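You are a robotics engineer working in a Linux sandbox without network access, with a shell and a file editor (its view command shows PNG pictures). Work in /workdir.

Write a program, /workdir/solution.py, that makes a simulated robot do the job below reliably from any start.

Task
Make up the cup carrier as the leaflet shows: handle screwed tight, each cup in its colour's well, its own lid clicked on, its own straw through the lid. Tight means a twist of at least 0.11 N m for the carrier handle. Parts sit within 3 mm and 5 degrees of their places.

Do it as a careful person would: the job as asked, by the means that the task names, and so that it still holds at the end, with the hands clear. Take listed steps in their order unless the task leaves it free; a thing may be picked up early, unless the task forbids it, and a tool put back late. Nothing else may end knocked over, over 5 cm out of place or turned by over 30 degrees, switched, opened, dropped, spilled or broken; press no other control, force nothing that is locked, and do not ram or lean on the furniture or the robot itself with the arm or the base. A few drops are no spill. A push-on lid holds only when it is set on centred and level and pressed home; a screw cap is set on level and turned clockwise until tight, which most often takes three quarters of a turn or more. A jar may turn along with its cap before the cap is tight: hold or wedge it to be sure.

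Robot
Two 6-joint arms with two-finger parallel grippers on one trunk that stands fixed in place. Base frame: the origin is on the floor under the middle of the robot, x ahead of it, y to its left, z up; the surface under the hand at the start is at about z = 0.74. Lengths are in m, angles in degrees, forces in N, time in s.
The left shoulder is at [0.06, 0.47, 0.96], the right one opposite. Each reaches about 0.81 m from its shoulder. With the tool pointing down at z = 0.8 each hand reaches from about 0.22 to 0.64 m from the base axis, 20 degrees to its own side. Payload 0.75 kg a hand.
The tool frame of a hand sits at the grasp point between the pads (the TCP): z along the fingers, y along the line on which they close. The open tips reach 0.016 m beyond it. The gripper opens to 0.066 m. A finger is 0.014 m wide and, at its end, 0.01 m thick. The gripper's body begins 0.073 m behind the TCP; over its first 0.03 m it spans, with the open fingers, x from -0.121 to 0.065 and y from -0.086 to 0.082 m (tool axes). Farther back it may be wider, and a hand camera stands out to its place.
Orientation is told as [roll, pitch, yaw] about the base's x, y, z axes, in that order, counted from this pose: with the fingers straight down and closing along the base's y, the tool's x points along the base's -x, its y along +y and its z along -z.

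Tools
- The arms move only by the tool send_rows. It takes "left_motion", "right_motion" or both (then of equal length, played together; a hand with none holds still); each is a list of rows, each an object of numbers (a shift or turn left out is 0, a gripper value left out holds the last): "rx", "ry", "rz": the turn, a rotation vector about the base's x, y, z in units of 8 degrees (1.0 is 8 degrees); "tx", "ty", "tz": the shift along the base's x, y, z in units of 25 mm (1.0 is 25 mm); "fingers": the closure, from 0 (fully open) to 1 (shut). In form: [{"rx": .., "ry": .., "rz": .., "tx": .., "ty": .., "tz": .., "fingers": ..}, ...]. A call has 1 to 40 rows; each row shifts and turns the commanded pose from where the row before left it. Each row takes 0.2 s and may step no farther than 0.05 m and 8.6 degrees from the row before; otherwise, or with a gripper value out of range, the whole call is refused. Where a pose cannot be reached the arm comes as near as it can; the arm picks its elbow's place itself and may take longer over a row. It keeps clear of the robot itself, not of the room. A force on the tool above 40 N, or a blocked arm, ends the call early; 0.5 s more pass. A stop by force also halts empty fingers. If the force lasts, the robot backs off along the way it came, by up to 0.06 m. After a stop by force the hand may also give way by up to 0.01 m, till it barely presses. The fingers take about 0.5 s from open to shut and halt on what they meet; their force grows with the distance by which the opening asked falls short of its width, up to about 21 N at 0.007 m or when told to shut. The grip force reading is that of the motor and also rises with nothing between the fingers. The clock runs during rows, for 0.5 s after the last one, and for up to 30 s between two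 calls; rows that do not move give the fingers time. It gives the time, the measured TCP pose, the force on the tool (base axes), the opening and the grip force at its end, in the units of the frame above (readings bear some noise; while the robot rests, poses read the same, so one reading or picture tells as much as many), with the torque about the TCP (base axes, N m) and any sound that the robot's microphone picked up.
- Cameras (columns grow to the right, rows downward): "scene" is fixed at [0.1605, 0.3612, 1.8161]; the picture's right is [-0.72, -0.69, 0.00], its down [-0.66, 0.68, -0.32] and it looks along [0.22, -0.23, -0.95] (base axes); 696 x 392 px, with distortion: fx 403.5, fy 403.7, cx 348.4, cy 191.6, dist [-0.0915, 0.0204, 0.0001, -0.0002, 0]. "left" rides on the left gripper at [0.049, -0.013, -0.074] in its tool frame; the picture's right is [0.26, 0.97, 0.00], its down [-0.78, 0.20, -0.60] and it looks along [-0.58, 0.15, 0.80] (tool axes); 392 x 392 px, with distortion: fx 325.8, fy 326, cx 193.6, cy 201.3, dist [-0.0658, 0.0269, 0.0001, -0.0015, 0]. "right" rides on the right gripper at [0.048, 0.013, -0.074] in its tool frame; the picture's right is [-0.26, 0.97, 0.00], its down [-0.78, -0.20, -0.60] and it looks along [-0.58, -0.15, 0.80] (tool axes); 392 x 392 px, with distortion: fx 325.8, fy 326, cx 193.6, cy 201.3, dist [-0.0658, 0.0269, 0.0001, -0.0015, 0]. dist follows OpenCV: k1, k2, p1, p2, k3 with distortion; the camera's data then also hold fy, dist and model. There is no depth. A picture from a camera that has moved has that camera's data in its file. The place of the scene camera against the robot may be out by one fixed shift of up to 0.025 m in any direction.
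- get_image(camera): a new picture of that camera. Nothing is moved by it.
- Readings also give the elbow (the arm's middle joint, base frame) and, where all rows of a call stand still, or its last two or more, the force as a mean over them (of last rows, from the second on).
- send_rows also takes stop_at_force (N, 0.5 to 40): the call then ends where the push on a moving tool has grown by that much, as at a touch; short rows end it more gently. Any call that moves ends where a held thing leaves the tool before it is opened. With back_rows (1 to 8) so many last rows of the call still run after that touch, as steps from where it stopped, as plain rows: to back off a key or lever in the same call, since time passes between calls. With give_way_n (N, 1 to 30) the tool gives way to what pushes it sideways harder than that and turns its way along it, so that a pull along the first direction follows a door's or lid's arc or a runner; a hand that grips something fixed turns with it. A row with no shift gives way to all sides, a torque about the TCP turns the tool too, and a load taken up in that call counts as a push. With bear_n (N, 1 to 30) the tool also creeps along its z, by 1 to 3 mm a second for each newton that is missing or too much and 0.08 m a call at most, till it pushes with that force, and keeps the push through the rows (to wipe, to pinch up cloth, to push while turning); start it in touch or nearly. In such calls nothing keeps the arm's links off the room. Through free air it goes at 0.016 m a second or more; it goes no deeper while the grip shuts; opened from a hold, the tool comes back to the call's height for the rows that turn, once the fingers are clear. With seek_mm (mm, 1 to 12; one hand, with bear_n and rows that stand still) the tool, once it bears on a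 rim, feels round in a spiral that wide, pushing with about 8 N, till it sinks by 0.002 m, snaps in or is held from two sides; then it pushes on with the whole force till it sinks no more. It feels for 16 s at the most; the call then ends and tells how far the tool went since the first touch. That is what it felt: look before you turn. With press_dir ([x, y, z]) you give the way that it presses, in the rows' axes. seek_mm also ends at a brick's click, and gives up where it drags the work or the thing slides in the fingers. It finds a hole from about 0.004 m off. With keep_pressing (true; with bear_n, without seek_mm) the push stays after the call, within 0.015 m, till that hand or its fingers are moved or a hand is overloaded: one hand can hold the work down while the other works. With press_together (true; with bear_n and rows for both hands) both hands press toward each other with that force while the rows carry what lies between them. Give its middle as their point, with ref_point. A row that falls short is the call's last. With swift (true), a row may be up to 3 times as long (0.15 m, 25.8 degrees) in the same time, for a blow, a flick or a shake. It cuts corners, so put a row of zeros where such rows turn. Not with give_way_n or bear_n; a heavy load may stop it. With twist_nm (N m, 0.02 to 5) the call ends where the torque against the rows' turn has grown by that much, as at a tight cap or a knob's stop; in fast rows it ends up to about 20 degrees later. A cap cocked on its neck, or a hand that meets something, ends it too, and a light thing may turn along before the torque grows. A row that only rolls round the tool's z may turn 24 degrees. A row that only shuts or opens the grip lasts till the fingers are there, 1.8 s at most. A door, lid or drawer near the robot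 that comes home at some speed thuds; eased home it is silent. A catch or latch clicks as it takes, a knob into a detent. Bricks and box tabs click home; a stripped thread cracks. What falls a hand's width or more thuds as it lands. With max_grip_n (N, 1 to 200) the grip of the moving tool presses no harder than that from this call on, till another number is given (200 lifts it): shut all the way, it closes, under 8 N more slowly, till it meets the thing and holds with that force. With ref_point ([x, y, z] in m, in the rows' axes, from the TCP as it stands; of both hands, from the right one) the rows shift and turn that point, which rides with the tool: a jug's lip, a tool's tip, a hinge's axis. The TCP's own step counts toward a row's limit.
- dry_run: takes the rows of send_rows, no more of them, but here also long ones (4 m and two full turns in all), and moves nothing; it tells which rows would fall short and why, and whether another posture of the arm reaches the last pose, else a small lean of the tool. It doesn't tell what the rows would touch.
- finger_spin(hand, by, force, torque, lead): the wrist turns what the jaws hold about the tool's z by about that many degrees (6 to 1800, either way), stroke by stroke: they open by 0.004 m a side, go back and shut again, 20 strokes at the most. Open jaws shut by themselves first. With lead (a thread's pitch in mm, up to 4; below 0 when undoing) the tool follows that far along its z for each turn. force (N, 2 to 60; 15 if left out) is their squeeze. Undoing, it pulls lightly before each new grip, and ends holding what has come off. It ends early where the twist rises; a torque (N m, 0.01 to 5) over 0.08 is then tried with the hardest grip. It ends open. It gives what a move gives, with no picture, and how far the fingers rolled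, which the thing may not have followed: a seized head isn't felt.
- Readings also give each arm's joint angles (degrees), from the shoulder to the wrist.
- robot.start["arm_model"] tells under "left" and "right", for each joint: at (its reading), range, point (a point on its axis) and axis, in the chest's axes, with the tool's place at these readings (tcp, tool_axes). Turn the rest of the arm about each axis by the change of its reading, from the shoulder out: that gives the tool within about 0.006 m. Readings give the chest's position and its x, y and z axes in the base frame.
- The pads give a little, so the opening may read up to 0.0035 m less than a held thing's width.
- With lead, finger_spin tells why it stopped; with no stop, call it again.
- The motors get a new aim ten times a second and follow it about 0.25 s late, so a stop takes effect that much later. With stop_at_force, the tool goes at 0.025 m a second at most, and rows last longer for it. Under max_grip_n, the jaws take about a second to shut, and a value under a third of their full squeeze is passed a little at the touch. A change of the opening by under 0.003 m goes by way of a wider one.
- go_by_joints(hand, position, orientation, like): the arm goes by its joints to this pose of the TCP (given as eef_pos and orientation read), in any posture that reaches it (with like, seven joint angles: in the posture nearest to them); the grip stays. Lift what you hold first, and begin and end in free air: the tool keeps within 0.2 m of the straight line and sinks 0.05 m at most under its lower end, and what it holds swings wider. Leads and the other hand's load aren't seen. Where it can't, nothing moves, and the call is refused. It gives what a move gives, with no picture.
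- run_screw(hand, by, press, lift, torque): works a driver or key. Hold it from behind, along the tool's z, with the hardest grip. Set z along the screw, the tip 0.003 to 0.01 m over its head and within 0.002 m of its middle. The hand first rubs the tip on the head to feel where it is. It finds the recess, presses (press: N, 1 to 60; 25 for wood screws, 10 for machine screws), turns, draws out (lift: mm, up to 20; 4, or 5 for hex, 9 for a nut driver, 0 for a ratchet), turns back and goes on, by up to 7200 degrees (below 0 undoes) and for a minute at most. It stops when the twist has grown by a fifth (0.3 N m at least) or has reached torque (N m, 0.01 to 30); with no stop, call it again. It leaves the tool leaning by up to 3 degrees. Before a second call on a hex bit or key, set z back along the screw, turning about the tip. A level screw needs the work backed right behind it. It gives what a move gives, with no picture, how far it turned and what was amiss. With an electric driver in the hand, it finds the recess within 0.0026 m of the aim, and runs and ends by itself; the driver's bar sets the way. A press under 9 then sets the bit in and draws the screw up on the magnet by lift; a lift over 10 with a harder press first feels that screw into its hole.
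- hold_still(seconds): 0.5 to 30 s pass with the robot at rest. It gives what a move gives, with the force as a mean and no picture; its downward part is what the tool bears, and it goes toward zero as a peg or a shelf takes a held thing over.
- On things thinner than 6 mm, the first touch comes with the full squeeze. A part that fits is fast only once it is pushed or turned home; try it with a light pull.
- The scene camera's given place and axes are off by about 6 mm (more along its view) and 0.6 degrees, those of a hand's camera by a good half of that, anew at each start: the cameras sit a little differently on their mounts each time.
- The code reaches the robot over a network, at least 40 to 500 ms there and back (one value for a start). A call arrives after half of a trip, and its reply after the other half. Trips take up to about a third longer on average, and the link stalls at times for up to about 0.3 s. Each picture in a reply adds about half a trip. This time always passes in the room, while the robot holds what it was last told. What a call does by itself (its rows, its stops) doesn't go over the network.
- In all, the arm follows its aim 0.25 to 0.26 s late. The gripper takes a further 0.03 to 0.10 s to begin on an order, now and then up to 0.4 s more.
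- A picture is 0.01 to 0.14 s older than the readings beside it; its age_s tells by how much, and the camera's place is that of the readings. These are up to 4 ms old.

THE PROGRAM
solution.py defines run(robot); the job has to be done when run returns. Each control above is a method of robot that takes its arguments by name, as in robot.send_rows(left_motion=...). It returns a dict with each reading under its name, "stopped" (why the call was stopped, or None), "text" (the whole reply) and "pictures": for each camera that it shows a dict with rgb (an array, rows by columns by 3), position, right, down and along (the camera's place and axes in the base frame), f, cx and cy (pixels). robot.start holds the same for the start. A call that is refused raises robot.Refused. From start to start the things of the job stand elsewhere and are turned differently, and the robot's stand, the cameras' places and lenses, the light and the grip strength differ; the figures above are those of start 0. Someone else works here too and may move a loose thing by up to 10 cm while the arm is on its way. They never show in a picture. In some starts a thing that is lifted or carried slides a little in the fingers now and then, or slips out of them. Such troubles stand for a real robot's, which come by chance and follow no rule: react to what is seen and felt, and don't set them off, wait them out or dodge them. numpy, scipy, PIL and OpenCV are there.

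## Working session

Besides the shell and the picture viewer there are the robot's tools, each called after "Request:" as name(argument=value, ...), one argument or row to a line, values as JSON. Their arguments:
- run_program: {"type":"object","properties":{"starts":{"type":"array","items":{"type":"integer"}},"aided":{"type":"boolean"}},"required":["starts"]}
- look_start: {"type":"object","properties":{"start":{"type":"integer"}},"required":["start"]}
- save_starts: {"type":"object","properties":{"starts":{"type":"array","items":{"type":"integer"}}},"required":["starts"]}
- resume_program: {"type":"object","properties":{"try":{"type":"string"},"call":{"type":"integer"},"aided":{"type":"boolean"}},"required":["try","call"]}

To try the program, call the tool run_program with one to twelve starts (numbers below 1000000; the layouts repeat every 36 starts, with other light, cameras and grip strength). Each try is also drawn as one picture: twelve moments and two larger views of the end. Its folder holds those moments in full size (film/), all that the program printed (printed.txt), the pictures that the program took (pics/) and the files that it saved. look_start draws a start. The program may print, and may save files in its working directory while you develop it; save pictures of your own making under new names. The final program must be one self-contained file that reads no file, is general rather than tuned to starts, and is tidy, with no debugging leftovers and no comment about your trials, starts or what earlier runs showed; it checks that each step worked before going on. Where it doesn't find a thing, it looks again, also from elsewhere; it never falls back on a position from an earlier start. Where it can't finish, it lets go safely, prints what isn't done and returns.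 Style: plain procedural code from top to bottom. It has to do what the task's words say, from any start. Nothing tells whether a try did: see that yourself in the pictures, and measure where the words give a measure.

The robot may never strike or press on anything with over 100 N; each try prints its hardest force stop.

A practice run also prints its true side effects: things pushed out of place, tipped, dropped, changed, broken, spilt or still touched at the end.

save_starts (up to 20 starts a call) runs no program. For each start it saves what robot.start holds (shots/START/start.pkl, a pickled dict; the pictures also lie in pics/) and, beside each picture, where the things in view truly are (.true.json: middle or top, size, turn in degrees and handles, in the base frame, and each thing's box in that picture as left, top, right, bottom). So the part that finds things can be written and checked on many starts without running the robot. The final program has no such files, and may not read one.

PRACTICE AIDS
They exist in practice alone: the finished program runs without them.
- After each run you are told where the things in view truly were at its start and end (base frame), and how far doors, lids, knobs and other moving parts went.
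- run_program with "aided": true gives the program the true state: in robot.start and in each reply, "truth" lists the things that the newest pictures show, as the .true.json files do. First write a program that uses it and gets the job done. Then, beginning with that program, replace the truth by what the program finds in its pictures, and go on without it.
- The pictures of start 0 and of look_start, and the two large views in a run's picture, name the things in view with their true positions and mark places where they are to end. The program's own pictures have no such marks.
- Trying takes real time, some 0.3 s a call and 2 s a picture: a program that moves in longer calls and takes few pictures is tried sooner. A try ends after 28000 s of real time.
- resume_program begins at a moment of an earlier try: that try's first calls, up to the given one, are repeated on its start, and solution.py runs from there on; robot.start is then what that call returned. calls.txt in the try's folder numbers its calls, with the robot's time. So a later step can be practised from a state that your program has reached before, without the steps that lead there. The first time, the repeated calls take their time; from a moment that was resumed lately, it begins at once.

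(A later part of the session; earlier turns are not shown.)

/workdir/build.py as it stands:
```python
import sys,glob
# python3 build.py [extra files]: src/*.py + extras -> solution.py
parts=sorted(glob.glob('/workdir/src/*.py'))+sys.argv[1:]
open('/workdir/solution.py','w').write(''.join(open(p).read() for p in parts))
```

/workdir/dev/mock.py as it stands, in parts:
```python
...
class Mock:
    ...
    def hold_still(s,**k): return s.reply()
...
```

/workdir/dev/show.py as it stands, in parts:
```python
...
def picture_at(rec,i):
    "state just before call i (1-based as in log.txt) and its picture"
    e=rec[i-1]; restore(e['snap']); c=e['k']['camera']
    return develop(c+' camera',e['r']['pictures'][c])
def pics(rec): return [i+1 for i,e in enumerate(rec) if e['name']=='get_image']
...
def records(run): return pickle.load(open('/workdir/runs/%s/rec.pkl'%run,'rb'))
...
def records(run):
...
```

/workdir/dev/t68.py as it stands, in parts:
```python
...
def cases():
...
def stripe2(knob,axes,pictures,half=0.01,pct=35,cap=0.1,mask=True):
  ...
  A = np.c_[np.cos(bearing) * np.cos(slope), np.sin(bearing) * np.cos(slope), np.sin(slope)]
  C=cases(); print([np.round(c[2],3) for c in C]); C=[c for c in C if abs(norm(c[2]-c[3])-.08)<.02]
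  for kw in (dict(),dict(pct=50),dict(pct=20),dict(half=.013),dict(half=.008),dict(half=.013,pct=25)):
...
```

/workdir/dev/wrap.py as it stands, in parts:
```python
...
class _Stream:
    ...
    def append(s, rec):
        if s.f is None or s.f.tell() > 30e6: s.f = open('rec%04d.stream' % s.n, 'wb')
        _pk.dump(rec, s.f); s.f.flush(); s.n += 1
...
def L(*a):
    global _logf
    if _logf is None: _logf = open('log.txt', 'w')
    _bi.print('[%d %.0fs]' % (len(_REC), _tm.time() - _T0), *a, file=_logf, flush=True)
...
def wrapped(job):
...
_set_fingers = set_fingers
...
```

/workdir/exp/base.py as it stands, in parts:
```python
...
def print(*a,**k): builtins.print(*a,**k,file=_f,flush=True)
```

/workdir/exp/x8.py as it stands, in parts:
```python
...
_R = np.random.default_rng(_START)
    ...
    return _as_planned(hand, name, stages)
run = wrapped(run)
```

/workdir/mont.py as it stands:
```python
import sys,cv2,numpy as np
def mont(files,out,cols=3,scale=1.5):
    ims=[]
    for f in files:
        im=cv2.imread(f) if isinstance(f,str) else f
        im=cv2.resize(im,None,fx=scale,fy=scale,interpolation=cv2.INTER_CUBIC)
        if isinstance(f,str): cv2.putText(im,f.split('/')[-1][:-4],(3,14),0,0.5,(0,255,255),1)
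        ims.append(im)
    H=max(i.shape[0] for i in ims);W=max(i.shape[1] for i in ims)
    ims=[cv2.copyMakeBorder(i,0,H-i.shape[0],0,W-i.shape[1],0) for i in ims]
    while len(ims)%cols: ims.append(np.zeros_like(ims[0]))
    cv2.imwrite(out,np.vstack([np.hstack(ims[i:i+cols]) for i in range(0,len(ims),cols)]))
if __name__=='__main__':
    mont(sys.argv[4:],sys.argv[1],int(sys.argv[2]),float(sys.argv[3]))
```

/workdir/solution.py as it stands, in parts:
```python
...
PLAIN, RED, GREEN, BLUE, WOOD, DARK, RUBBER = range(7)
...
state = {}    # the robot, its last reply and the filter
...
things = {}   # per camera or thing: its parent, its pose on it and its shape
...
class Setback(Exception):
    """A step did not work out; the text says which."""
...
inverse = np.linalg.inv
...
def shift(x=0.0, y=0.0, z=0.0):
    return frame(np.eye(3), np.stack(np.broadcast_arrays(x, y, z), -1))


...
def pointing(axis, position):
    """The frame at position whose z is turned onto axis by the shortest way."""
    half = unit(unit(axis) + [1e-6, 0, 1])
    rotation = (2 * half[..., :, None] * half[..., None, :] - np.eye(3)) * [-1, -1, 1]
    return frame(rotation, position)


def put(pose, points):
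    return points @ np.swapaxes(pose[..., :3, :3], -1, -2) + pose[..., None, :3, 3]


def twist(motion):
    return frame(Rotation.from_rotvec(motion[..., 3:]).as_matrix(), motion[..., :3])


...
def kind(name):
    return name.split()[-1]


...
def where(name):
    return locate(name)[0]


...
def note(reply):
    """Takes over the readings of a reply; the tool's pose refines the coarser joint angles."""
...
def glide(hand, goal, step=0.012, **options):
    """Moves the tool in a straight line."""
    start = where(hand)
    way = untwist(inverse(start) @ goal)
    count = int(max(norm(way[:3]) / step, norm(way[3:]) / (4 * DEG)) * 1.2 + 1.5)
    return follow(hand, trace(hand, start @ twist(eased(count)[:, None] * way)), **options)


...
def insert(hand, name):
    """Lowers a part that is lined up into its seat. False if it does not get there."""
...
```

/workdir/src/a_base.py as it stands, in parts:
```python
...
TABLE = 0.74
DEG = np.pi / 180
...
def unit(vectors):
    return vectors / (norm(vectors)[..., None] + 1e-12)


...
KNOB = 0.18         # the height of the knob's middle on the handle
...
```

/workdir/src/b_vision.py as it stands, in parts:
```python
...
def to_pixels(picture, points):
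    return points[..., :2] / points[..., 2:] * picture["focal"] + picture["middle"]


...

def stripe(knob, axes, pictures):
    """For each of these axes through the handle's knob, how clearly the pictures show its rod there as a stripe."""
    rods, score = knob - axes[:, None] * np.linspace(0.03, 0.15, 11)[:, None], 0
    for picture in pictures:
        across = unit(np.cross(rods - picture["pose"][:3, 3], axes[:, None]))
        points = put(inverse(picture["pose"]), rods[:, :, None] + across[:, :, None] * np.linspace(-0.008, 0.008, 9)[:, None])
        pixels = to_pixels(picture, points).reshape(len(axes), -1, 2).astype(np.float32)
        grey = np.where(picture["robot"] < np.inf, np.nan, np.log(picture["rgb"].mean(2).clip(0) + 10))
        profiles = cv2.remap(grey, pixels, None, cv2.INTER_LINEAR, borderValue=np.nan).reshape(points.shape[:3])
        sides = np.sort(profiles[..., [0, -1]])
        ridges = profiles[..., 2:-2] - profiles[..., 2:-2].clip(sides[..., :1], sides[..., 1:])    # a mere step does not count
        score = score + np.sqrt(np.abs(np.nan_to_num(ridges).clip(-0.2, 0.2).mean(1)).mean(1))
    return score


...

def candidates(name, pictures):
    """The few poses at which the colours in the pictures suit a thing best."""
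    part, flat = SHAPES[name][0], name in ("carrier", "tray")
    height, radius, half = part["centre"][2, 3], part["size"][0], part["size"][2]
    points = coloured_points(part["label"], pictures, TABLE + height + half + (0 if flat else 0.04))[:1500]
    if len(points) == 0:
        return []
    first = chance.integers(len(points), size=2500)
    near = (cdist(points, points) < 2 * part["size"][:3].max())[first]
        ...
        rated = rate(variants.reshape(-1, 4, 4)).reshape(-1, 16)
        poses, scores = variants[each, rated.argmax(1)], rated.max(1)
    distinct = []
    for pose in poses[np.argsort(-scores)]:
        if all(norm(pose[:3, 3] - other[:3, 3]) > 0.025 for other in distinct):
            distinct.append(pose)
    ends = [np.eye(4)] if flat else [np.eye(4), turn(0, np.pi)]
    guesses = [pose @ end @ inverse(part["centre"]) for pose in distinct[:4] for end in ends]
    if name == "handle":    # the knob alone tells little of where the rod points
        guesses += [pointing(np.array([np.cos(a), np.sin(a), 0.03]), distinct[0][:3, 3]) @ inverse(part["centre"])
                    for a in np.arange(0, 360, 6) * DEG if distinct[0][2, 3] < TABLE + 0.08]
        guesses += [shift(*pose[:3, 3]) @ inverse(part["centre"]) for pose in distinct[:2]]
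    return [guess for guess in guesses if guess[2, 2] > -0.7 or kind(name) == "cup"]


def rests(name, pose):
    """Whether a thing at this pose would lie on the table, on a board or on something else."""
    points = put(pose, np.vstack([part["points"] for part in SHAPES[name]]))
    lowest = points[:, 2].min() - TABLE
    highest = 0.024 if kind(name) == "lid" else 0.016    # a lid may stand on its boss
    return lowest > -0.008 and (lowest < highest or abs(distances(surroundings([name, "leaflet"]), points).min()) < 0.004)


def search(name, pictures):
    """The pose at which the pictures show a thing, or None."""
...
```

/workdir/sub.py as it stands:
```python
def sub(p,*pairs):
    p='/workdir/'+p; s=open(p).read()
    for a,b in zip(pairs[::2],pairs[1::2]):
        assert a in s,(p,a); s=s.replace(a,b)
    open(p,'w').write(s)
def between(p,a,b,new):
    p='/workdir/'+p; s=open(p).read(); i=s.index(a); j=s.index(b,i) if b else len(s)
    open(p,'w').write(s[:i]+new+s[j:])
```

```bash
cd /workdir/dev; sed -i 's/if abs(norm(c\[2\]-c\[3\])-.08)<.02\]/if c[2][2]<.8]/' t68.py; python3 t68.py
```

```text
[array([ 0.614, -0.122,  0.757]), array([ 0.618, -0.126,  0.755]), array([ 0.618, -0.125,  0.753]), array([ 0.617, -0.123,  0.757]), array([ 0.694, -0.137,  0.818]), array([ 0.442, -0.2  ,  0.761])]
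{} 1.85/1.78 0.29/0.64 1.15/1.15 0.61/0.64 1.95/1.45
{'pct': 50} 2.54/1.97 1.01/0.81 1.64/1.30 1.14/0.75 2.56/1.53
{'pct': 20} 1.56/1.59 0.00/0.00 0.86/1.04 0.07/0.30 1.51/1.28
{'half': 0.013} 1.98/1.85 0.40/0.57 1.35/1.32 0.73/0.62 1.97/1.35
{'half': 0.008} 1.67/1.63 0.46/0.60 1.19/1.10 0.57/0.56 2.04/1.53
{'half': 0.013, 'pct': 25} 1.73/1.79 0.19/0.35 1.15/1.24 0.52/0.59 1.46/1.25
[0.66, 0.67, 0.57, 0.54, 0.53, 0.51]
[0.67, 0.63, 0.6, 0.52, 0.54, 0.5]
[0.69, 0.67, 0.63, 0.55, 0.52, 0.49]
[0.68, 0.66, 0.63, 0.57, 0.56, 0.53]
[0.66, 0.64, 0.58, 0.57, 0.53, 0.52]
```

```bash
cd /workdir/dev; cat > t69.py <<'EOF'
from t68 import *
bearing, slope = np.mgrid[0:360:1.5, -15:46:2].reshape(2, -1) * DEG
A = np.c_[np.cos(bearing) * np.cos(slope), np.sin(bearing) * np.cos(slope), np.sin(slope)]
for run,pictures,knob,mid in [c for c in cases() if c[2][2]<.8]:
    axes=A[knob[2]-KNOB*A[:,2]>TABLE]; true=unit(knob-mid)
    S_=stripe2(knob,axes,pictures,pct=50); s=S_.sum(0); near=axes@true>np.cos(10*DEG); far=axes@true<np.cos(16*DEG)
    for m in (near,far):
        k=np.flatnonzero(m)[s[m].argmax()]; print(np.round(knob-KNOB*axes[k],3),'ang %.0f'%np.degrees(np.arccos(axes[k]@true)),np.round(S_[:,k],2),end=' | ')
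    print()
EOF
python3 t69.py
```

```text
[ 0.679 -0.29   0.748] ang 8 [0.   0.69 0.68 0.75 0.42] | [ 0.647 -0.297  0.785] ang 22 [0.   0.65 0.69 0.63 0.  ] | 
[ 0.683 -0.294  0.758] ang 7 [0.   0.   0.   0.71 0.3 ] | [ 0.668 -0.295  0.796] ang 18 [0.   0.   0.   0.79 0.02] | 
[ 0.682 -0.293  0.744] ang 7 [0.64 0.   0.   0.62 0.39] | [ 0.659 -0.296  0.794] ang 19 [0.66 0.01 0.   0.63 0.  ] | 
[ 0.673 -0.293  0.741] ang 9 [0.   0.47 0.67 0.   0.  ] | [ 0.655 -0.298  0.772] ang 17 [0.   0.   0.75 0.   0.  ] | 
[ 0.552 -0.057  0.765] ang 5 [0.75 0.   0.59 0.49 0.73] | [ 0.529 -0.05   0.808] ang 18 [0.76 0.   0.   0.   0.77] | 
```

```bash
cd /workdir; python3 - <<'EOF'
import sys; sys.path.insert(0,'/workdir')
from sub import *
between('src/b_vision.py','def stripe(knob','def candidates(name','''def stripe(knob, axes, picture):
    """For each of these axes through the handle's knob, how clearly its rod shows there as a light or dark stripe: 0 to 1."""
    rods = knob - axes[:, None] * np.linspace(0.03, 0.15, 13)[:, None]
    across = unit(np.cross(rods - picture["pose"][:3, 3], axes[:, None]))
    points = rods[:, :, None] + across[:, :, None] * np.array([[-0.011], [-0.002], [0], [0.002], [0.011]])
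    pixels = to_pixels(picture, put(inverse(picture["pose"]), points.reshape(len(axes), -1, 3))).astype(np.float32)
    grey = np.where(picture["robot"] < np.inf, np.nan, np.log(picture["rgb"].mean(2).clip(0) + 10))
    profiles = cv2.remap(grey, pixels, None, cv2.INTER_LINEAR, borderValue=np.nan).reshape(points.shape[:3])
    plain = cv2.remap(picture["labels"], pixels[:, 2::5], None, cv2.INTER_NEAREST) == PLAIN
    middle, sides = profiles[..., 1:-1].mean(2), np.sort(profiles[..., [0, -1]])
    contrast = np.abs(np.median(plain * np.nan_to_num(middle - middle.clip(sides[..., 0], sides[..., 1])), 1))
    return contrast / (contrast + 0.1)


def toppled(knob, pictures):
    """The pose of a handle that lies with its knob here, in a list; the list is empty unless the rod's way is clear."""
    bearing, slope = np.mgrid[0:360:1.5, -15:46:2].reshape(2, -1) * DEG
    axes = np.c_[np.cos(bearing) * np.cos(slope), np.sin(bearing) * np.cos(slope), np.sin(slope)]
    axes = axes[knob[2] - KNOB * axes[:, 2] > TABLE]
    scores = sum(stripe(knob, axes, picture) for picture in pictures) - 8 * np.abs(knob[2] - KNOB * axes[:, 2] - TABLE - 0.014)
    best = axes[scores.argmax()]
    return [pointing(best, knob) @ shift(z=-KNOB)] if scores.max() > scores[axes @ best < np.cos(30 * DEG)].max() + 0.4 else []


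''')
between('src/b_vision.py','''    if name == "handle":    # the knob alone tells''','''def rests(''','''    if name == "handle":    # the knob alone tells little of where the rod points
        knobs = [pose[:3, 3] for pose in distinct[:4]]
        guesses = [guess for guess in guesses if guess[2, 2] > 0.7] + [shift(*knob) @ shift(z=-KNOB) for knob in knobs[:2]]
        guesses += [guess for knob in knobs if TABLE < knob[2] < TABLE + 0.1 for guess in toppled(knob, pictures)]
    return [guess for guess in guesses if guess[2, 2] > -0.7 or kind(name) == "cup"]


''')
EOF
python3 build.py; grep -n "def stripe" -A 30 solution.py | grep -c "^[0-9]*.def "; cat > dev/t70.py <<'EOF'
from show import *
for run,spans in (('035_start1004',[(86,101),(102,112),(113,124),(125,135),(136,147)]),('035_start1007',[(66,83)]),('035_start1009',[(66,83)]),('035_start1010',[(68,90),(68,140),(150,200)])):
  rec=records(run)[:250]
  for lo,hi in spans:
    idx=[i for i in pics(rec) if lo<=i<=hi]
    ps=[picture_at(rec,i) for i in idx]
    tr=[t for i in idx for t in rec[i-1]['r']['truth'] if t['name']=='carrier handle']
    things.pop('handle',None); t=time.time()
    T=search('handle',ps)
    print(run,len(idx),None if T is None else (T@shift(z=.1))[:3,3],tr and (tr[-1]['centre'],tr[-1]['tilt']),'%.1fs'%(time.time()-t))
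EOF
cd dev; python3 t70.py
```

```text
3
035_start1004 5 [ 0.646 -0.197  0.749] ([0.652, -0.191, 0.753], 89) 2.8s
035_start1004 5 [ 0.648 -0.199  0.751] ([0.652, -0.191, 0.753], 89) 2.5s
035_start1004 5 None ([0.652, -0.191, 0.753], 89) 2.3s
035_start1004 5 [ 0.647 -0.199  0.755] ([0.652, -0.191, 0.753], 89) 2.5s
035_start1004 4 None ([0.652, -0.191, 0.753], 89) 2.0s
035_start1007 5 [ 0.492 -0.136  0.755] ([0.488, -0.131, 0.758], 86) 2.6s
035_start1009 5 [ 0.524 -0.145  0.84 ] ([0.522, -0.143, 0.84], 0) 1.3s
035_start1010 7 None ([0.32, 0.054, 0.013], 89) 3.1s
035_start1010 30 None ([0.32, 0.054, 0.013], 89) 11.3s
035_start1010 22 None ([0.32, 0.054, 0.013], 89) 8.8s
```

```bash
cd /workdir; python3 - <<'EOF'
s=open('exp/x8.py').read()
s=s.replace('run = wrapped(run)','''if 4000 <= _START < 5000:
    _pick4, _once = pick, [1]
    def pick(name):
        _pick4(name)
        if _once:
            _once.pop(); hand = things[name]['parent']
            for _ in range(30):
                a = _R.uniform(0, 7); k = (where(name) @ shift(z=KNOB))[:3, 3]
                try: glide(hand, shift(*(k + [0, 0, 0.015])) @ twist(np.r_[0, 0, 0, np.cos(a) * .15, np.sin(a) * .15, 0]) @ shift(*-k) @ where(hand), free=False); break
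                except Setback: pass
            L('== INJECT topple', (where(name)[:3, 3] * 1e3).round())
            _set_fingers(hand, 0.06); note(state['robot'].hold_still(seconds=1.5)); _set_fingers(hand, 0)
            raise Setback('toppled')
    def screw_tight():
        state['tries'] = 99; raise Setback('far enough')
run = wrapped(run)''')
open('exp/x8.py','w').write(s)
EOF
python3 build.py dev/wrap.py exp/x8.py; python3 -c "import ast;ast.parse(open('solution.py').read())"
```

```text
(no output)
```

Request:
run_program(
  starts=[4000,4003,4006,4009,4012,4015,4018,4021,4024,4027],
  aided=true,
)

```text
start 4000: the program ran to its end; ended at 556 s after 151 calls; force stops 0; side effects: none; picture: runs/036_start4000/film.png
truly, at the start (base frame, m): cup carrier middle [0.414, 0.11, 0.763], turned -89.0 degrees; juice cup middle [0.525, 0.302, 0.807], turned 139.0 degrees; cup straw middle [0.435, -0.13, 0.835], turned -90.0 degrees; juice cup middle [0.632, 0.378, 0.799], turned 122.0 degrees; cup straw middle [0.525, -0.065, 0.835], turned -90.0 degrees; juice cup middle [0.38, 0.33, 0.807], turned -108.0 degrees; cup straw middle [0.435, -0.06, 0.835], turned -90.0 degrees; carrier handle middle [0.566, -0.057, 0.848], turned -83.0 degrees; cup lid middle [0.347, 0.474, 0.759], turned 81.0 degrees; cup lid middle [0.407, -0.263, 0.757], turned 96.0 degrees; cup board middle [0.425, 0.395, 0.744], turned -90.0 degrees; lid board middle [0.425, -0.135, 0.764], turned -90.0 degrees; carrier leaflet middle [0.707, 0.11, 0.873], turned -92.0 degrees
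truly, at the end (base frame, m): cup carrier middle [0.414, 0.11, 0.763], turned -89.0 degrees; juice cup middle [0.525, 0.302, 0.807], turned 139.0 degrees; cup straw middle [0.435, -0.13, 0.835], turned -90.0 degrees; juice cup middle [0.632, 0.378, 0.799], turned 122.0 degrees; cup straw middle [0.525, -0.065, 0.835], turned -90.0 degrees; juice cup middle [0.38, 0.33, 0.807], turned -108.0 degrees; cup straw middle [0.435, -0.06, 0.835], turned -90.0 degrees; carrier handle middle [0.59, 0.037, 0.757], turned -4.0 degrees; cup lid middle [0.347, 0.474, 0.759], turned 81.0 degrees; cup lid middle [0.375, -0.123, 0.759], turned -13.0 degrees; cup lid middle [0.407, -0.263, 0.757], turned 96.0 degrees; cup board middle [0.425, 0.395, 0.744], turned -90.0 degrees
Setback: toppled
Setback: no hand can take the handle to its place
Setback: no hand can take the handle to its place
Setback: no hand can take the handle to its place
Setback: no hand can take the handle to its place
Setback: no hand can take the handle to its place
Setback: no hand can take the handle to its place
Setback: no hand can take the handle to its place
Not done: handle, red cup, green cup, blue cup, red lid, green lid, blue lid, red straw, green straw, blue straw

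start 4003: the program ran to its end; ended at 1522 s after 438 calls; force stops 0; side effects: carrier handle on the floor; picture: runs/036_start4003/film.png
truly, at the start (base frame, m): cup carrier middle [0.374, 0.08, 0.763], turned -104.0 degrees; juice cup middle [0.56, 0.346, 0.799], turned -153.0 degrees; cup straw middle [0.384, -0.179, 0.835], turned -91.0 degrees; juice cup middle [0.436, 0.476, 0.807], turned -52.0 degrees; cup straw middle [0.475, -0.115, 0.835], turned -91.0 degrees; juice cup middle [0.337, 0.473, 0.807], turned 174.0 degrees; cup straw middle [0.385, -0.109, 0.835], turned -91.0 degrees; carrier handle middle [0.478, -0.349, 0.84], turned -87.0 degrees; cup lid middle [0.35, 0.323, 0.759], turned -67.0 degrees; cup lid middle [0.385, -0.245, 0.759], turned 170.0 degrees; cup lid middle [0.284, -0.212, 0.759], turned 38.0 degrees; lid board middle [0.374, -0.184, 0.764], turned -91.0 degrees; cup board middle [0.362, 0.378, 0.744], turned -96.0 degrees; carrier leaflet middle [0.662, 0.078, 0.873], turned -93.0 degrees
truly, at the end (base frame, m): cup carrier middle [0.374, 0.08, 0.763], turned -104.0 degrees; juice cup middle [0.56, 0.346, 0.799], turned -153.0 degrees; cup straw middle [0.384, -0.179, 0.835], turned -91.0 degrees; juice cup middle [0.436, 0.476, 0.807], turned -52.0 degrees; cup straw middle [0.475, -0.115, 0.835], turned -91.0 degrees; juice cup middle [0.337, 0.473, 0.807], turned 174.0 degrees; cup straw middle [0.385, -0.109, 0.835], turned -91.0 degrees; cup lid middle [0.35, 0.323, 0.759], turned -67.0 degrees; cup lid middle [0.385, -0.245, 0.759], turned 170.0 degrees; cup lid middle [0.284, -0.212, 0.759], turned 38.0 degrees; cup board middle [0.362, 0.378, 0.744], turned -96.0 degrees; scrap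 tray middle [0.435, 0.66, 0.755], turned -90.0 degrees
Setback: toppled
Setback: the handle is not to be seen
Setback: the handle is not to be seen
Setback: the handle is not to be seen
Setback: the handle is not to be seen
Setback: the handle is not to be seen
Setback: the handle is not to be seen
Setback: the handle is not to be seen
Not done: handle, red cup, green cup, blue cup, red lid, green lid, blue lid, red straw, green straw, blue straw

start 4006: the program ran to its end; ended at 683 s after 204 calls; force stops 0; side effects: none; picture: runs/036_start4006/film.png
truly, at the start (base frame, m): cup carrier middle [0.529, 0.082, 0.763], turned -101.0 degrees; juice cup middle [0.582, 0.35, 0.807], turned -33.0 degrees; cup straw middle [0.535, -0.18, 0.835], turned -88.0 degrees; juice cup middle [0.472, 0.282, 0.807], turned -161.0 degrees; cup straw middle [0.622, -0.112, 0.835], turned -88.0 degrees; juice cup middle [0.572, 0.529, 0.777], turned -54.0 degrees; cup straw middle [0.532, -0.11, 0.835], turned -88.0 degrees; carrier handle middle [0.499, -0.273, 0.848], turned 131.0 degrees; cup lid middle [0.402, 0.388, 0.759], turned 115.0 degrees; cup lid middle [0.36, -0.171, 0.758], turned -6.0 degrees; cup lid middle [0.402, -0.293, 0.759], turned -103.0 degrees; cup board middle [0.506, 0.342, 0.744], turned -88.0 degrees; lid board middle [0.525, -0.185, 0.764], turned -88.0 degrees
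truly, at the end (base frame, m): cup carrier middle [0.529, 0.082, 0.763], turned -101.0 degrees; juice cup middle [0.582, 0.35, 0.807], turned -33.0 degrees; cup straw middle [0.558, -0.167, 0.835], turned -91.0 degrees; juice cup middle [0.472, 0.282, 0.807], turned -161.0 degrees; cup straw middle [0.649, -0.103, 0.835], turned -90.0 degrees; juice cup middle [0.572, 0.529, 0.777], turned -54.0 degrees; cup straw middle [0.559, -0.097, 0.835], turned -91.0 degrees; carrier handle middle [0.525, -0.172, 0.761], turned 167.0 degrees; cup lid middle [0.402, 0.388, 0.759], turned 115.0 degrees; cup lid middle [0.369, -0.159, 0.756], turned 12.0 degrees; cup lid middle [0.421, -0.274, 0.759], turned -105.0 degrees; cup board middle [0.506, 0.342, 0.744], turned -88.0 degrees
Setback: toppled
Setback: the right hand did not get hold of the handle
Setback: something is in the way of the right hand
Setback: something is in the way of the right hand
Setback: no hand can take the handle to its place
Setback: something is in the way of the right hand
Setback: the handle is not where it was
Setback: the handle is not where it was
Not done: handle, red cup, green cup, blue cup, red lid, green lid, blue lid, red straw, green straw, blue straw

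start 4009: the program ran to its end; ended at 417 s after 127 calls; force stops 0; side effects: none; picture: runs/036_start4009/film.png
truly, at the start (base frame, m): cup carrier middle [0.435, 0.086, 0.763], turned -94.0 degrees; juice cup middle [0.522, 0.276, 0.807], turned 1.0 degrees; cup straw middle [0.491, -0.177, 0.835], turned -91.0 degrees; juice cup middle [0.431, 0.523, 0.763], turned -154.0 degrees; cup straw middle [0.582, -0.113, 0.835], turned -91.0 degrees; juice cup middle [0.768, 0.337, 0.799], turned 128.0 degrees; cup straw middle [0.492, -0.107, 0.835], turned -91.0 degrees; carrier handle middle [0.577, -0.291, 0.848], turned -171.0 degrees; cup lid middle [0.338, 0.332, 0.759], turned -13.0 degrees; cup lid middle [0.548, -0.209, 0.759], turned 120.0 degrees; cup lid middle [0.414, -0.226, 0.759], turned 69.0 degrees; lid board middle [0.481, -0.182, 0.764], turned -91.0 degrees; cup board middle [0.482, 0.344, 0.744], turned -88.0 degrees
truly, at the end (base frame, m): cup carrier middle [0.435, 0.086, 0.763], turned -94.0 degrees; juice cup middle [0.522, 0.276, 0.807], turned 1.0 degrees; cup straw middle [0.491, -0.177, 0.835], turned -91.0 degrees; juice cup middle [0.431, 0.523, 0.763], turned -154.0 degrees; cup straw middle [0.582, -0.113, 0.835], turned -91.0 degrees; juice cup middle [0.768, 0.337, 0.799], turned 128.0 degrees; cup straw middle [0.492, -0.107, 0.835], turned -91.0 degrees; carrier handle middle [0.435, 0.086, 0.858], turned -58.0 degrees; cup lid middle [0.338, 0.332, 0.759], turned -13.0 degrees; cup lid middle [0.548, -0.209, 0.759], turned 120.0 degrees; cup lid middle [0.414, -0.226, 0.759], turned 69.0 degrees; cup board middle [0.482, 0.344, 0.744], turned -88.0 degrees
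Setback: toppled
Setback: far enough
Not done: handle, red cup, green cup, blue cup, red lid, green lid, blue lid, red straw, green straw, blue straw

start 4012: the program ran to its end; ended at 347 s after 114 calls; force stops 0; side effects: none; picture: runs/036_start4012/film.png
truly, at the start (base frame, m): cup carrier middle [0.447, -0.019, 0.763], turned -87.0 degrees; juice cup middle [0.485, 0.215, 0.807], turned 12.0 degrees; cup straw middle [0.486, -0.278, 0.835], turned -96.0 degrees; juice cup middle [0.704, 0.316, 0.799], turned 87.0 degrees; cup straw middle [0.583, -0.223, 0.835], turned -96.0 degrees; juice cup middle [0.619, 0.371, 0.799], turned -112.0 degrees; cup straw middle [0.494, -0.209, 0.835], turned -96.0 degrees; carrier handle middle [0.531, -0.253, 0.848], turned -80.0 degrees; cup lid middle [0.36, 0.329, 0.759], turned 54.0 degrees; cup lid middle [0.522, -0.4, 0.759], turned -43.0 degrees; cup lid middle [0.596, -0.3, 0.759], turned 83.0 degrees; lid board middle [0.476, -0.282, 0.764], turned -96.0 degrees; cup board middle [0.473, 0.248, 0.744], turned -97.0 degrees
truly, at the end (base frame, m): cup carrier middle [0.446, -0.019, 0.763], turned -87.0 degrees; juice cup middle [0.485, 0.215, 0.807], turned 12.0 degrees; cup straw middle [0.486, -0.278, 0.835], turned -96.0 degrees; juice cup middle [0.704, 0.316, 0.799], turned 87.0 degrees; cup straw middle [0.583, -0.223, 0.835], turned -96.0 degrees; juice cup middle [0.619, 0.371, 0.799], turned -112.0 degrees; cup straw middle [0.494, -0.209, 0.835], turned -96.0 degrees; carrier handle middle [0.446, -0.019, 0.858], turned -99.0 degrees; cup lid middle [0.36, 0.329, 0.759], turned 54.0 degrees; cup lid middle [0.546, -0.402, 0.759], turned -44.0 degrees; cup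 lid middle [0.596, -0.3, 0.759], turned 83.0 degrees; lid board middle [0.476, -0.282, 0.764], turned -96.0 degrees; scrap tray middle [0.535, 0.56, 0.755], turned -90.0 degrees
Setback: toppled
Setback: far enough
Not done: handle, red cup, green cup, blue cup, red lid, green lid, blue lid, red straw, green straw, blue straw

start 4015: the program ran to its end; ended at 536 s after 158 calls; force stops 0; side effects: none; picture: runs/036_start4015/film.png
truly, at the start (base frame, m): cup carrier middle [0.439, 0.013, 0.763], turned -94.0 degrees; juice cup middle [0.533, 0.234, 0.807], turned -89.0 degrees; cup straw middle [0.485, -0.28, 0.835], turned -90.0 degrees; juice cup middle [0.709, 0.342, 0.763], turned -88.0 degrees; cup straw middle [0.575, -0.215, 0.835], turned -90.0 degrees; juice cup middle [0.514, 0.375, 0.807], turned 157.0 degrees; cup straw middle [0.485, -0.21, 0.835], turned -90.0 degrees; carrier handle middle [0.69, -0.291, 0.84], turned -97.0 degrees; cup lid middle [0.357, 0.217, 0.759], turned -23.0 degrees; cup lid middle [0.407, -0.24, 0.759], turned -95.0 degrees; cup lid middle [0.332, -0.32, 0.759], turned -174.0 degrees; lid board middle [0.475, -0.285, 0.764], turned -90.0 degrees; cup board middle [0.478, 0.26, 0.744], turned -89.0 degrees
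truly, at the end (base frame, m): cup carrier middle [0.439, 0.013, 0.763], turned -94.0 degrees; juice cup middle [0.533, 0.234, 0.807], turned -89.0 degrees; cup straw middle [0.485, -0.28, 0.835], turned -90.0 degrees; juice cup middle [0.709, 0.342, 0.763], turned -88.0 degrees; cup straw middle [0.575, -0.215, 0.835], turned -90.0 degrees; juice cup middle [0.514, 0.375, 0.807], turned 157.0 degrees; cup straw middle [0.485, -0.21, 0.835], turned -90.0 degrees; carrier handle middle [0.778, -0.34, 0.753], turned 43.0 degrees; cup lid middle [0.357, 0.217, 0.759], turned -23.0 degrees; cup lid middle [0.407, -0.24, 0.759], turned -95.0 degrees; cup lid middle [0.332, -0.32, 0.759], turned -174.0 degrees; lid board middle [0.475, -0.285, 0.764], turned -90.0 degrees; scrap tray middle [0.535, 0.56, 0.755], turned -90.0 degrees
Setback: toppled
Setback: no hand can take the handle to its place
Setback: no hand can take the handle to its place
Setback: no hand can take the handle to its place
Setback: no hand can take the handle to its place
Setback: no hand can take the handle to its place
Setback: no hand can take the handle to its place
Setback: no hand can take the handle to its place
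Not done: handle, red cup, green cup, blue cup, red lid, green lid, blue lid, red straw, green straw, blue straw

start 4018: the program ran to its end; ended at 538 s after 150 calls; force stops 0; side effects: none; picture: runs/036_start4018/film.png
truly, at the start (base frame, m): cup carrier middle [0.452, 0.022, 0.763], turned -96.0 degrees; juice cup middle [0.614, 0.272, 0.799], turned -85.0 degrees; cup straw middle [0.435, -0.23, 0.835], turned -90.0 degrees; juice cup middle [0.443, 0.32, 0.807], turned -132.0 degrees; cup straw middle [0.525, -0.165, 0.835], turned -90.0 degrees; juice cup middle [0.653, 0.353, 0.799], turned -43.0 degrees; cup straw middle [0.435, -0.16, 0.835], turned -90.0 degrees; carrier handle middle [0.484, -0.187, 0.848], turned -33.0 degrees; cup lid middle [0.277, 0.31, 0.759], turned 47.0 degrees; cup lid middle [0.341, -0.262, 0.759], turned 11.0 degrees; cup lid middle [0.447, -0.322, 0.759], turned -91.0 degrees; lid board middle [0.425, -0.235, 0.764], turned -90.0 degrees; cup board middle [0.43, 0.281, 0.744], turned -90.0 degrees; carrier leaflet middle [0.712, 0.015, 0.873], turned -90.0 degrees
truly, at the end (base frame, m): cup carrier middle [0.452, 0.022, 0.763], turned -96.0 degrees; juice cup middle [0.614, 0.272, 0.799], turned -85.0 degrees; cup straw middle [0.435, -0.23, 0.835], turned -90.0 degrees; juice cup middle [0.443, 0.32, 0.807], turned -132.0 degrees; cup straw middle [0.525, -0.165, 0.835], turned -90.0 degrees; juice cup middle [0.653, 0.353, 0.799], turned -43.0 degrees; cup straw middle [0.435, -0.16, 0.835], turned -90.0 degrees; carrier handle middle [0.539, -0.121, 0.757], turned 141.0 degrees; cup lid middle [0.277, 0.31, 0.759], turned 47.0 degrees; cup lid middle [0.341, -0.262, 0.759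], turned 11.0 degrees; cup lid middle [0.447, -0.322, 0.759], turned -91.0 degrees; scrap tray middle [0.485, 0.61, 0.755], turned -90.0 degrees; cup board middle [0.43, 0.281, 0.744], turned -90.0 degrees; lid board middle [0.425, -0.235, 0.764], turned -90.0 degrees
Setback: toppled
Setback: no hand can take the handle to its place
Setback: no hand can take the handle to its place
Setback: no hand can take the handle to its place
Setback: no hand can take the handle to its place
Setback: no hand can take the handle to its place
Setback: no hand can take the handle to its place
Setback: no hand can take the handle to its place
Not done: handle, red cup, green cup, blue cup, red lid, green lid, blue lid, red straw, green straw, blue straw

start 4021: the program ran to its end; ended at 1349 s after 424 calls; force stops 0; side effects: carrier handle is still touched; picture: runs/036_start4021/film.png
truly, at the start (base frame, m): cup carrier middle [0.452, 0.189, 0.763], turned -85.0 degrees; juice cup middle [0.519, 0.592, 0.799], turned 154.0 degrees; cup straw middle [0.435, -0.08, 0.835], turned -90.0 degrees; juice cup middle [0.413, 0.382, 0.807], turned -66.0 degrees; cup straw middle [0.525, -0.015, 0.835], turned -90.0 degrees; juice cup middle [0.55, 0.443, 0.807], turned -81.0 degrees; cup straw middle [0.435, -0.01, 0.835], turned -90.0 degrees; carrier handle middle [0.368, 0.001, 0.848], turned 4.0 degrees; cup lid middle [0.329, 0.434, 0.759], turned 15.0 degrees; cup lid middle [0.281, -0.013, 0.759], turned -33.0 degrees; cup lid middle [0.284, -0.165, 0.759], turned -57.0 degrees; lid board middle [0.425, -0.085, 0.764], turned -90.0 degrees; cup board middle [0.412, 0.448, 0.744], turned -92.0 degrees; carrier leaflet middle [0.711, 0.215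, 0.873], turned -93.0 degrees
truly, at the end (base frame, m): cup carrier middle [0.452, 0.189, 0.763], turned -85.0 degrees; juice cup middle [0.519, 0.592, 0.799], turned 154.0 degrees; cup straw middle [0.435, -0.08, 0.835], turned -90.0 degrees; juice cup middle [0.413, 0.382, 0.807], turned -66.0 degrees; cup straw middle [0.525, -0.015, 0.835], turned -90.0 degrees; juice cup middle [0.55, 0.443, 0.807], turned -81.0 degrees; cup straw middle [0.435, -0.01, 0.835], turned -90.0 degrees; carrier handle middle [0.138, 0.066, 0.131], turned 114.0 degrees; cup lid middle [0.329, 0.434, 0.759], turned 15.0 degrees; cup lid middle [0.278, -0.018, 0.759], turned -36.0 degrees; cup lid middle [0.284, -0.165, 0.759], turned -57.0 degrees; cup board middle [0.412, 0.448, 0.744], turned -92.0 degrees
Setback: toppled
Setback: the handle is not to be seen
Setback: the handle is not to be seen
Setback: the handle is not to be seen
Setback: the handle is not to be seen
Setback: the handle is not to be seen
Setback: the handle is not to be seen
Setback: the handle is not to be seen
Not done: handle, red cup, green cup, blue cup, red lid, green lid, blue lid, red straw, green straw, blue straw

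start 4024: the program ran to its end; ended at 426 s after 133 calls; force stops 0; side effects: none; picture: runs/036_start4024/film.png
truly, at the start (base frame, m): cup carrier middle [0.469, 0.054, 0.763], turned -90.0 degrees; juice cup middle [0.615, 0.462, 0.807], turned -80.0 degrees; cup straw middle [0.485, -0.18, 0.835], turned -90.0 degrees; juice cup middle [0.47, 0.49, 0.807], turned -108.0 degrees; cup straw middle [0.575, -0.115, 0.835], turned -90.0 degrees; juice cup middle [0.479, 0.35, 0.807], turned 3.0 degrees; cup straw middle [0.485, -0.11, 0.835], turned -90.0 degrees; carrier handle middle [0.552, -0.215, 0.848], turned -169.0 degrees; cup lid middle [0.331, 0.339, 0.759], turned 47.0 degrees; cup lid middle [0.65, -0.255, 0.756], turned 173.0 degrees; cup lid middle [0.451, -0.251, 0.759], turned -98.0 degrees; lid board middle [0.475, -0.185, 0.764], turned -90.0 degrees
truly, at the end (base frame, m): cup carrier middle [0.465, 0.055, 0.763], turned -87.0 degrees; juice cup middle [0.615, 0.462, 0.807], turned -80.0 degrees; cup straw middle [0.485, -0.18, 0.835], turned -90.0 degrees; juice cup middle [0.47, 0.49, 0.807], turned -108.0 degrees; cup straw middle [0.575, -0.115, 0.835], turned -90.0 degrees; juice cup middle [0.479, 0.35, 0.807], turned 3.0 degrees; cup straw middle [0.485, -0.11, 0.835], turned -90.0 degrees; carrier handle middle [0.465, 0.055, 0.858], turned 151.0 degrees; cup lid middle [0.331, 0.339, 0.759], turned 47.0 degrees; cup lid middle [0.65, -0.255, 0.756], turned 173.0 degrees; cup lid middle [0.451, -0.251, 0.759], turned -98.0 degrees; cup board middle [0.477, 0.373, 0.744], turned -87.0 degrees
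Setback: toppled
Setback: far enough
Not done: handle, red cup, green cup, blue cup, red lid, green lid, blue lid, red straw, green straw, blue straw

start 4027: the program ran to its end; ended at 398 s after 132 calls; force stops 0; side effects: none; picture: runs/036_start4027/film.png
truly, at the start (base frame, m): cup carrier middle [0.431, 0.021, 0.763], turned -101.0 degrees; juice cup middle [0.376, 0.299, 0.807], turned -115.0 degrees; cup straw middle [0.435, -0.23, 0.835], turned -90.0 degrees; juice cup middle [0.433, 0.209, 0.807], turned -87.0 degrees; cup straw middle [0.525, -0.165, 0.835], turned -90.0 degrees; juice cup middle [0.459, 0.388, 0.807], turned -54.0 degrees; cup straw middle [0.435, -0.16, 0.835], turned -90.0 degrees; carrier handle middle [0.494, -0.347, 0.848], turned 79.0 degrees; cup lid middle [0.288, 0.306, 0.759], turned -10.0 degrees; cup lid middle [0.305, -0.383, 0.755], turned -11.0 degrees; cup lid middle [0.571, -0.312, 0.759], turned -94.0 degrees; lid board middle [0.425, -0.235, 0.764], turned -90.0 degrees; cup board middle [0.428, 0.298, 0.744], turned -90.0 degrees; carrier leaflet middle [0.708, -0.006, 0.873], turned -90.0 degrees
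truly, at the end (base frame, m): cup carrier middle [0.43, 0.021, 0.763], turned -101.0 degrees; juice cup middle [0.376, 0.299, 0.807], turned -115.0 degrees; cup straw middle [0.435, -0.23, 0.835], turned -90.0 degrees; juice cup middle [0.433, 0.209, 0.807], turned -87.0 degrees; cup straw middle [0.525, -0.165, 0.835], turned -90.0 degrees; juice cup middle [0.459, 0.388, 0.807], turned -54.0 degrees; cup straw middle [0.435, -0.16, 0.835], turned -90.0 degrees; carrier handle middle [0.43, 0.021, 0.858], turned -4.0 degrees; cup lid middle [0.288, 0.306, 0.759], turned -10.0 degrees; cup lid middle [0.305, -0.383, 0.755], turned -11.0 degrees; cup lid middle [0.571, -0.311, 0.759], turned -94.0 degrees; scrap tray middle [0.485, 0.61, 0.755], turned -90.0 degrees; cup board middle [0.428, 0.298, 0.744], turned -90.0 degrees; lid board middle [0.425, -0.235, 0.764], turned -90.0 degrees
Setback: toppled
Setback: far enough
Not done: handle, red cup, green cup, blue cup, red lid, green lid, blue lid, red straw, green straw, blue straw
```

```bash
cd /workdir; for s in 4000 4015 4018 4006; do echo $s; grep -h "   handle None" runs/036_start$s/log.txt | sed -n '2,4p' | cut -c1-140; done; sed -n '/INJECT/,$p' runs/036_start4006/log.txt | grep "right handle\|move right [1-8] \|fingers\|==" | sed -n '4,30p' | cut -c1-165; python3 - <<'EOF'
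import cv2,glob,numpy as np
ims=[]
for s in (4000,4018,4006):
    f=sorted(glob.glob(f'/workdir/runs/036_start{s}/pics/*scene.png'))
    im=cv2.imread(f[2])
    ims.append(cv2.resize(cv2.convertScaleAbs(im[60:340,230:560],alpha=1.3),None,fx=1.5,fy=1.5))
cv2.imwrite('/workdir/v/a.png',np.hstack(ims))
EOF
```

```text
4000
[85 635s]    handle None [593.2  29.8 760.5] err [ 3.2 -7.2  3.5] tilt 92.7/91 yaw -4.0 age 0
[96 714s]    handle None [592.3  30.1 762.3] err [ 2.3 -6.9  5.3] tilt 93.8/91 yaw -4.0 age 0
[107 783s]    handle None [588.8  30.2 764.6] err [-1.2 -6.8  7.6] tilt 94.7/91 yaw -4.0 age 0
4015
[87 585s]    handle None [ 777.7 -358.8  754.6] err [ -0.3 -18.8   1.6] tilt 86.8/89 yaw 43.0 age 0
[98 655s]    handle None [ 778.7 -359.5  754.6] err [  0.7 -19.5   1.6] tilt 86.5/89 yaw 43.0 age 0
[112 744s]    handle None [ 779.1 -359.9  754. ] err [  1.1 -19.9   1. ] tilt 86.5/89 yaw 43.0 age 0
4018
[83 587s]    handle None [ 538.6 -118.4  756.4] err [-0.4  2.6 -0.6] tilt 92.1/91 yaw 141.0 age 0
[94 670s]    handle None [ 534.4 -115.7  762.8] err [-4.6  5.3  5.8] tilt 96.2/91 yaw 141.0 age 0
[105 748s]    handle None [ 533.2 -116.   761.3] err [-5.8  5.   4.3] tilt 94.8/91 yaw 141.0 age 0
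4006
[86 617s]    handle None [ 490.8 -183.1  753.8] err [-2.2  1.9 -7.2] tilt 84.5/89 yaw 1.0 age 0
[111 739s]    handle None [ 491.6 -185.8  762.6] err [-9.4  1.2  0.6] tilt 89.4/88 yaw 169.0 age 0
[132 857s]    handle None [ 505.2 -181.4  759.5] err [-2.8  1.6 -2.5] tilt 88.7/88 yaw 169.0 age 0
[74 543s]   move right 8 err [-1.05 -0.16 -1.13] dq [-0.05 -0.02  0.31  0.06  0.02 -0.19] q [-2. 19. 88. 52. 83. 75.] F [-2.8, 0.1, -1.6]
[83 603s]   move right 6 err [-0.7   0.88 -0.01] dq [ 0.11  0.11 -0.11  0.07  0.33  0.15] q [  6.   7.  93.   3.  87. -65.] F [1.9, 0.9, -0.5]
[86 617s] == look_again missing [] done 0
[86 617s] == plan_step 0 handle
[87 627s]   fingers 0.036 right gap 35.7 grip 0.0 F [2.4, 1.2, 0.7] T [-0.08, 0.14, -0.02]
[89 637s]     obs right handle True 0.74/89 [ 485.1 -181.5  764.7] err [-7.9  3.5  3.7] tilt 92.7/89 yaw 1.0 age 0
[90 641s]   move right 4 err [ 0.6  -0.13  1.17] dq [-0.08 -0.08 -0.18  0.33  0.21 -0.61] q [ 46.  36.  95. -40.  41.  -8.] F [-1.1, -1.0, 0.8]
[91 644s]     obs right handle True 0.76/92 [ 484.6 -181.3  765.4] err [-8.4  3.7  4.4] tilt 93.2/89 yaw 1.0 age 0
[92 649s]   move right 4 err [-1.64  2.27  1.71] dq [ 0.29 -0.22 -0.    0.29  0.15 -0.25] q [ 45.  40.  92. -42.  39.  -7.] F [1.8, 1.8, -0.7]
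[93 653s]   move right 1 err [-0.18  1.78  1.55] dq [ 0.16 -0.15 -0.02 -0.08 -0.06  0.18] q [ 45.  40.  92. -42.  39.  -6.] F [-1.3, -0.2, 0.0]
[94 658s]   move right 1 err [-0.03  1.72  1.35] dq [ 0.09 -0.13 -0.08  0.17 -0.11 -0.06] q [ 45.  40.  92. -42.  39.  -6.] F [1.3, 1.0, 0.9]
[95 664s]   move right 1 err [-0.57  1.32  1.62] dq [ 0.16 -0.12 -0.18  0.3   0.34 -0.06] q [ 45.  40.  92. -42.  39.  -6.] F [1.5, 1.5, -1.2]
[96 667s]   fingers 0 right gap 0.0 grip 22.2 F [-0.1, 1.0, 1.4] T [-0.19, -0.01, -0.04]
[96 667s] == SETBACK in close_on the right hand did not get hold of the handle
[97 668s]   fingers 0.036 right gap 36.1 grip 0.0 F [2.3, 2.3, 2.0] T [-0.13, 0.1, -0.11]
[98 672s]   move right 8 err [ 0.67 -0.26 -0.14] dq [ 0.01  0.13 -0.13 -0.26  0.17  0.29] q [ 49.  30.  96. -38.  45.  -8.] F [5.0, 6.2, -1.6]
[108 727s]   move right 6 err [-0.87 -1.31 -2.02] dq [-0.22  0.09  0.25  0.07 -0.01 -0.29] q [  5.  -1. 106.   8.  64. -88.] F [0.6, 1.0, -1.1]
[111 737s]     obs right handle True 0.71/30 [ 491.2 -185.2  762. ] err [-9.8  1.8  0. ] tilt 89.3/88 yaw 169.0 age 0
[111 737s]     obs right handle True 0.72/35 [ 491.8 -184.3  761.1] err [-9.2  2.7 -0.9] tilt 89.3/88 yaw 169.0 age 0
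[111 739s] == look_again missing [] done 0
[111 740s] == plan_step 0 handle
[112 746s]   fingers 0.036 right gap 36.1 grip 0.1 F [0.0, -0.1, 0.2] T [0.05, 0.01, 0.0]
[114 755s]     obs right handle True 0.60/66 [ 491.2 -186.5  766.3] err [-9.8  0.5  4.3] tilt 91.3/88 yaw 169.0 age 0
[115 759s]   move right 5 err [ 0.3  -0.05 -0.91] dq [ 0.01  0.23 -0.24  0.14  0.22 -0.09] q [ 48.  36.  99. -57.  39.  11.] F [1.3, 1.9, -1.4]
[116 761s]     obs right handle True 0.88/90 [ 500.8 -183.6  759.6] err [-0.2  3.4 -2.4] tilt 88.5/88 yaw 169.0 age 0
[117 768s]   move right 5 err [-1.11  5.82  8.79] dq [ 0.71 -0.88 -0.18  0.37  0.67 -1.53] q [ 45.  40.  98. -64.  31.  12.] F [-8.8, -2.6, 10.9]
[118 774s]   move right 2 err [-1.26  5.94  8.92] dq [ 0.65 -0.98  0.    0.18  0.35 -1.3 ] q [ 45.  39.  98. -64.  31.  13.] F [-6.8, -0.6, 9.9]
```

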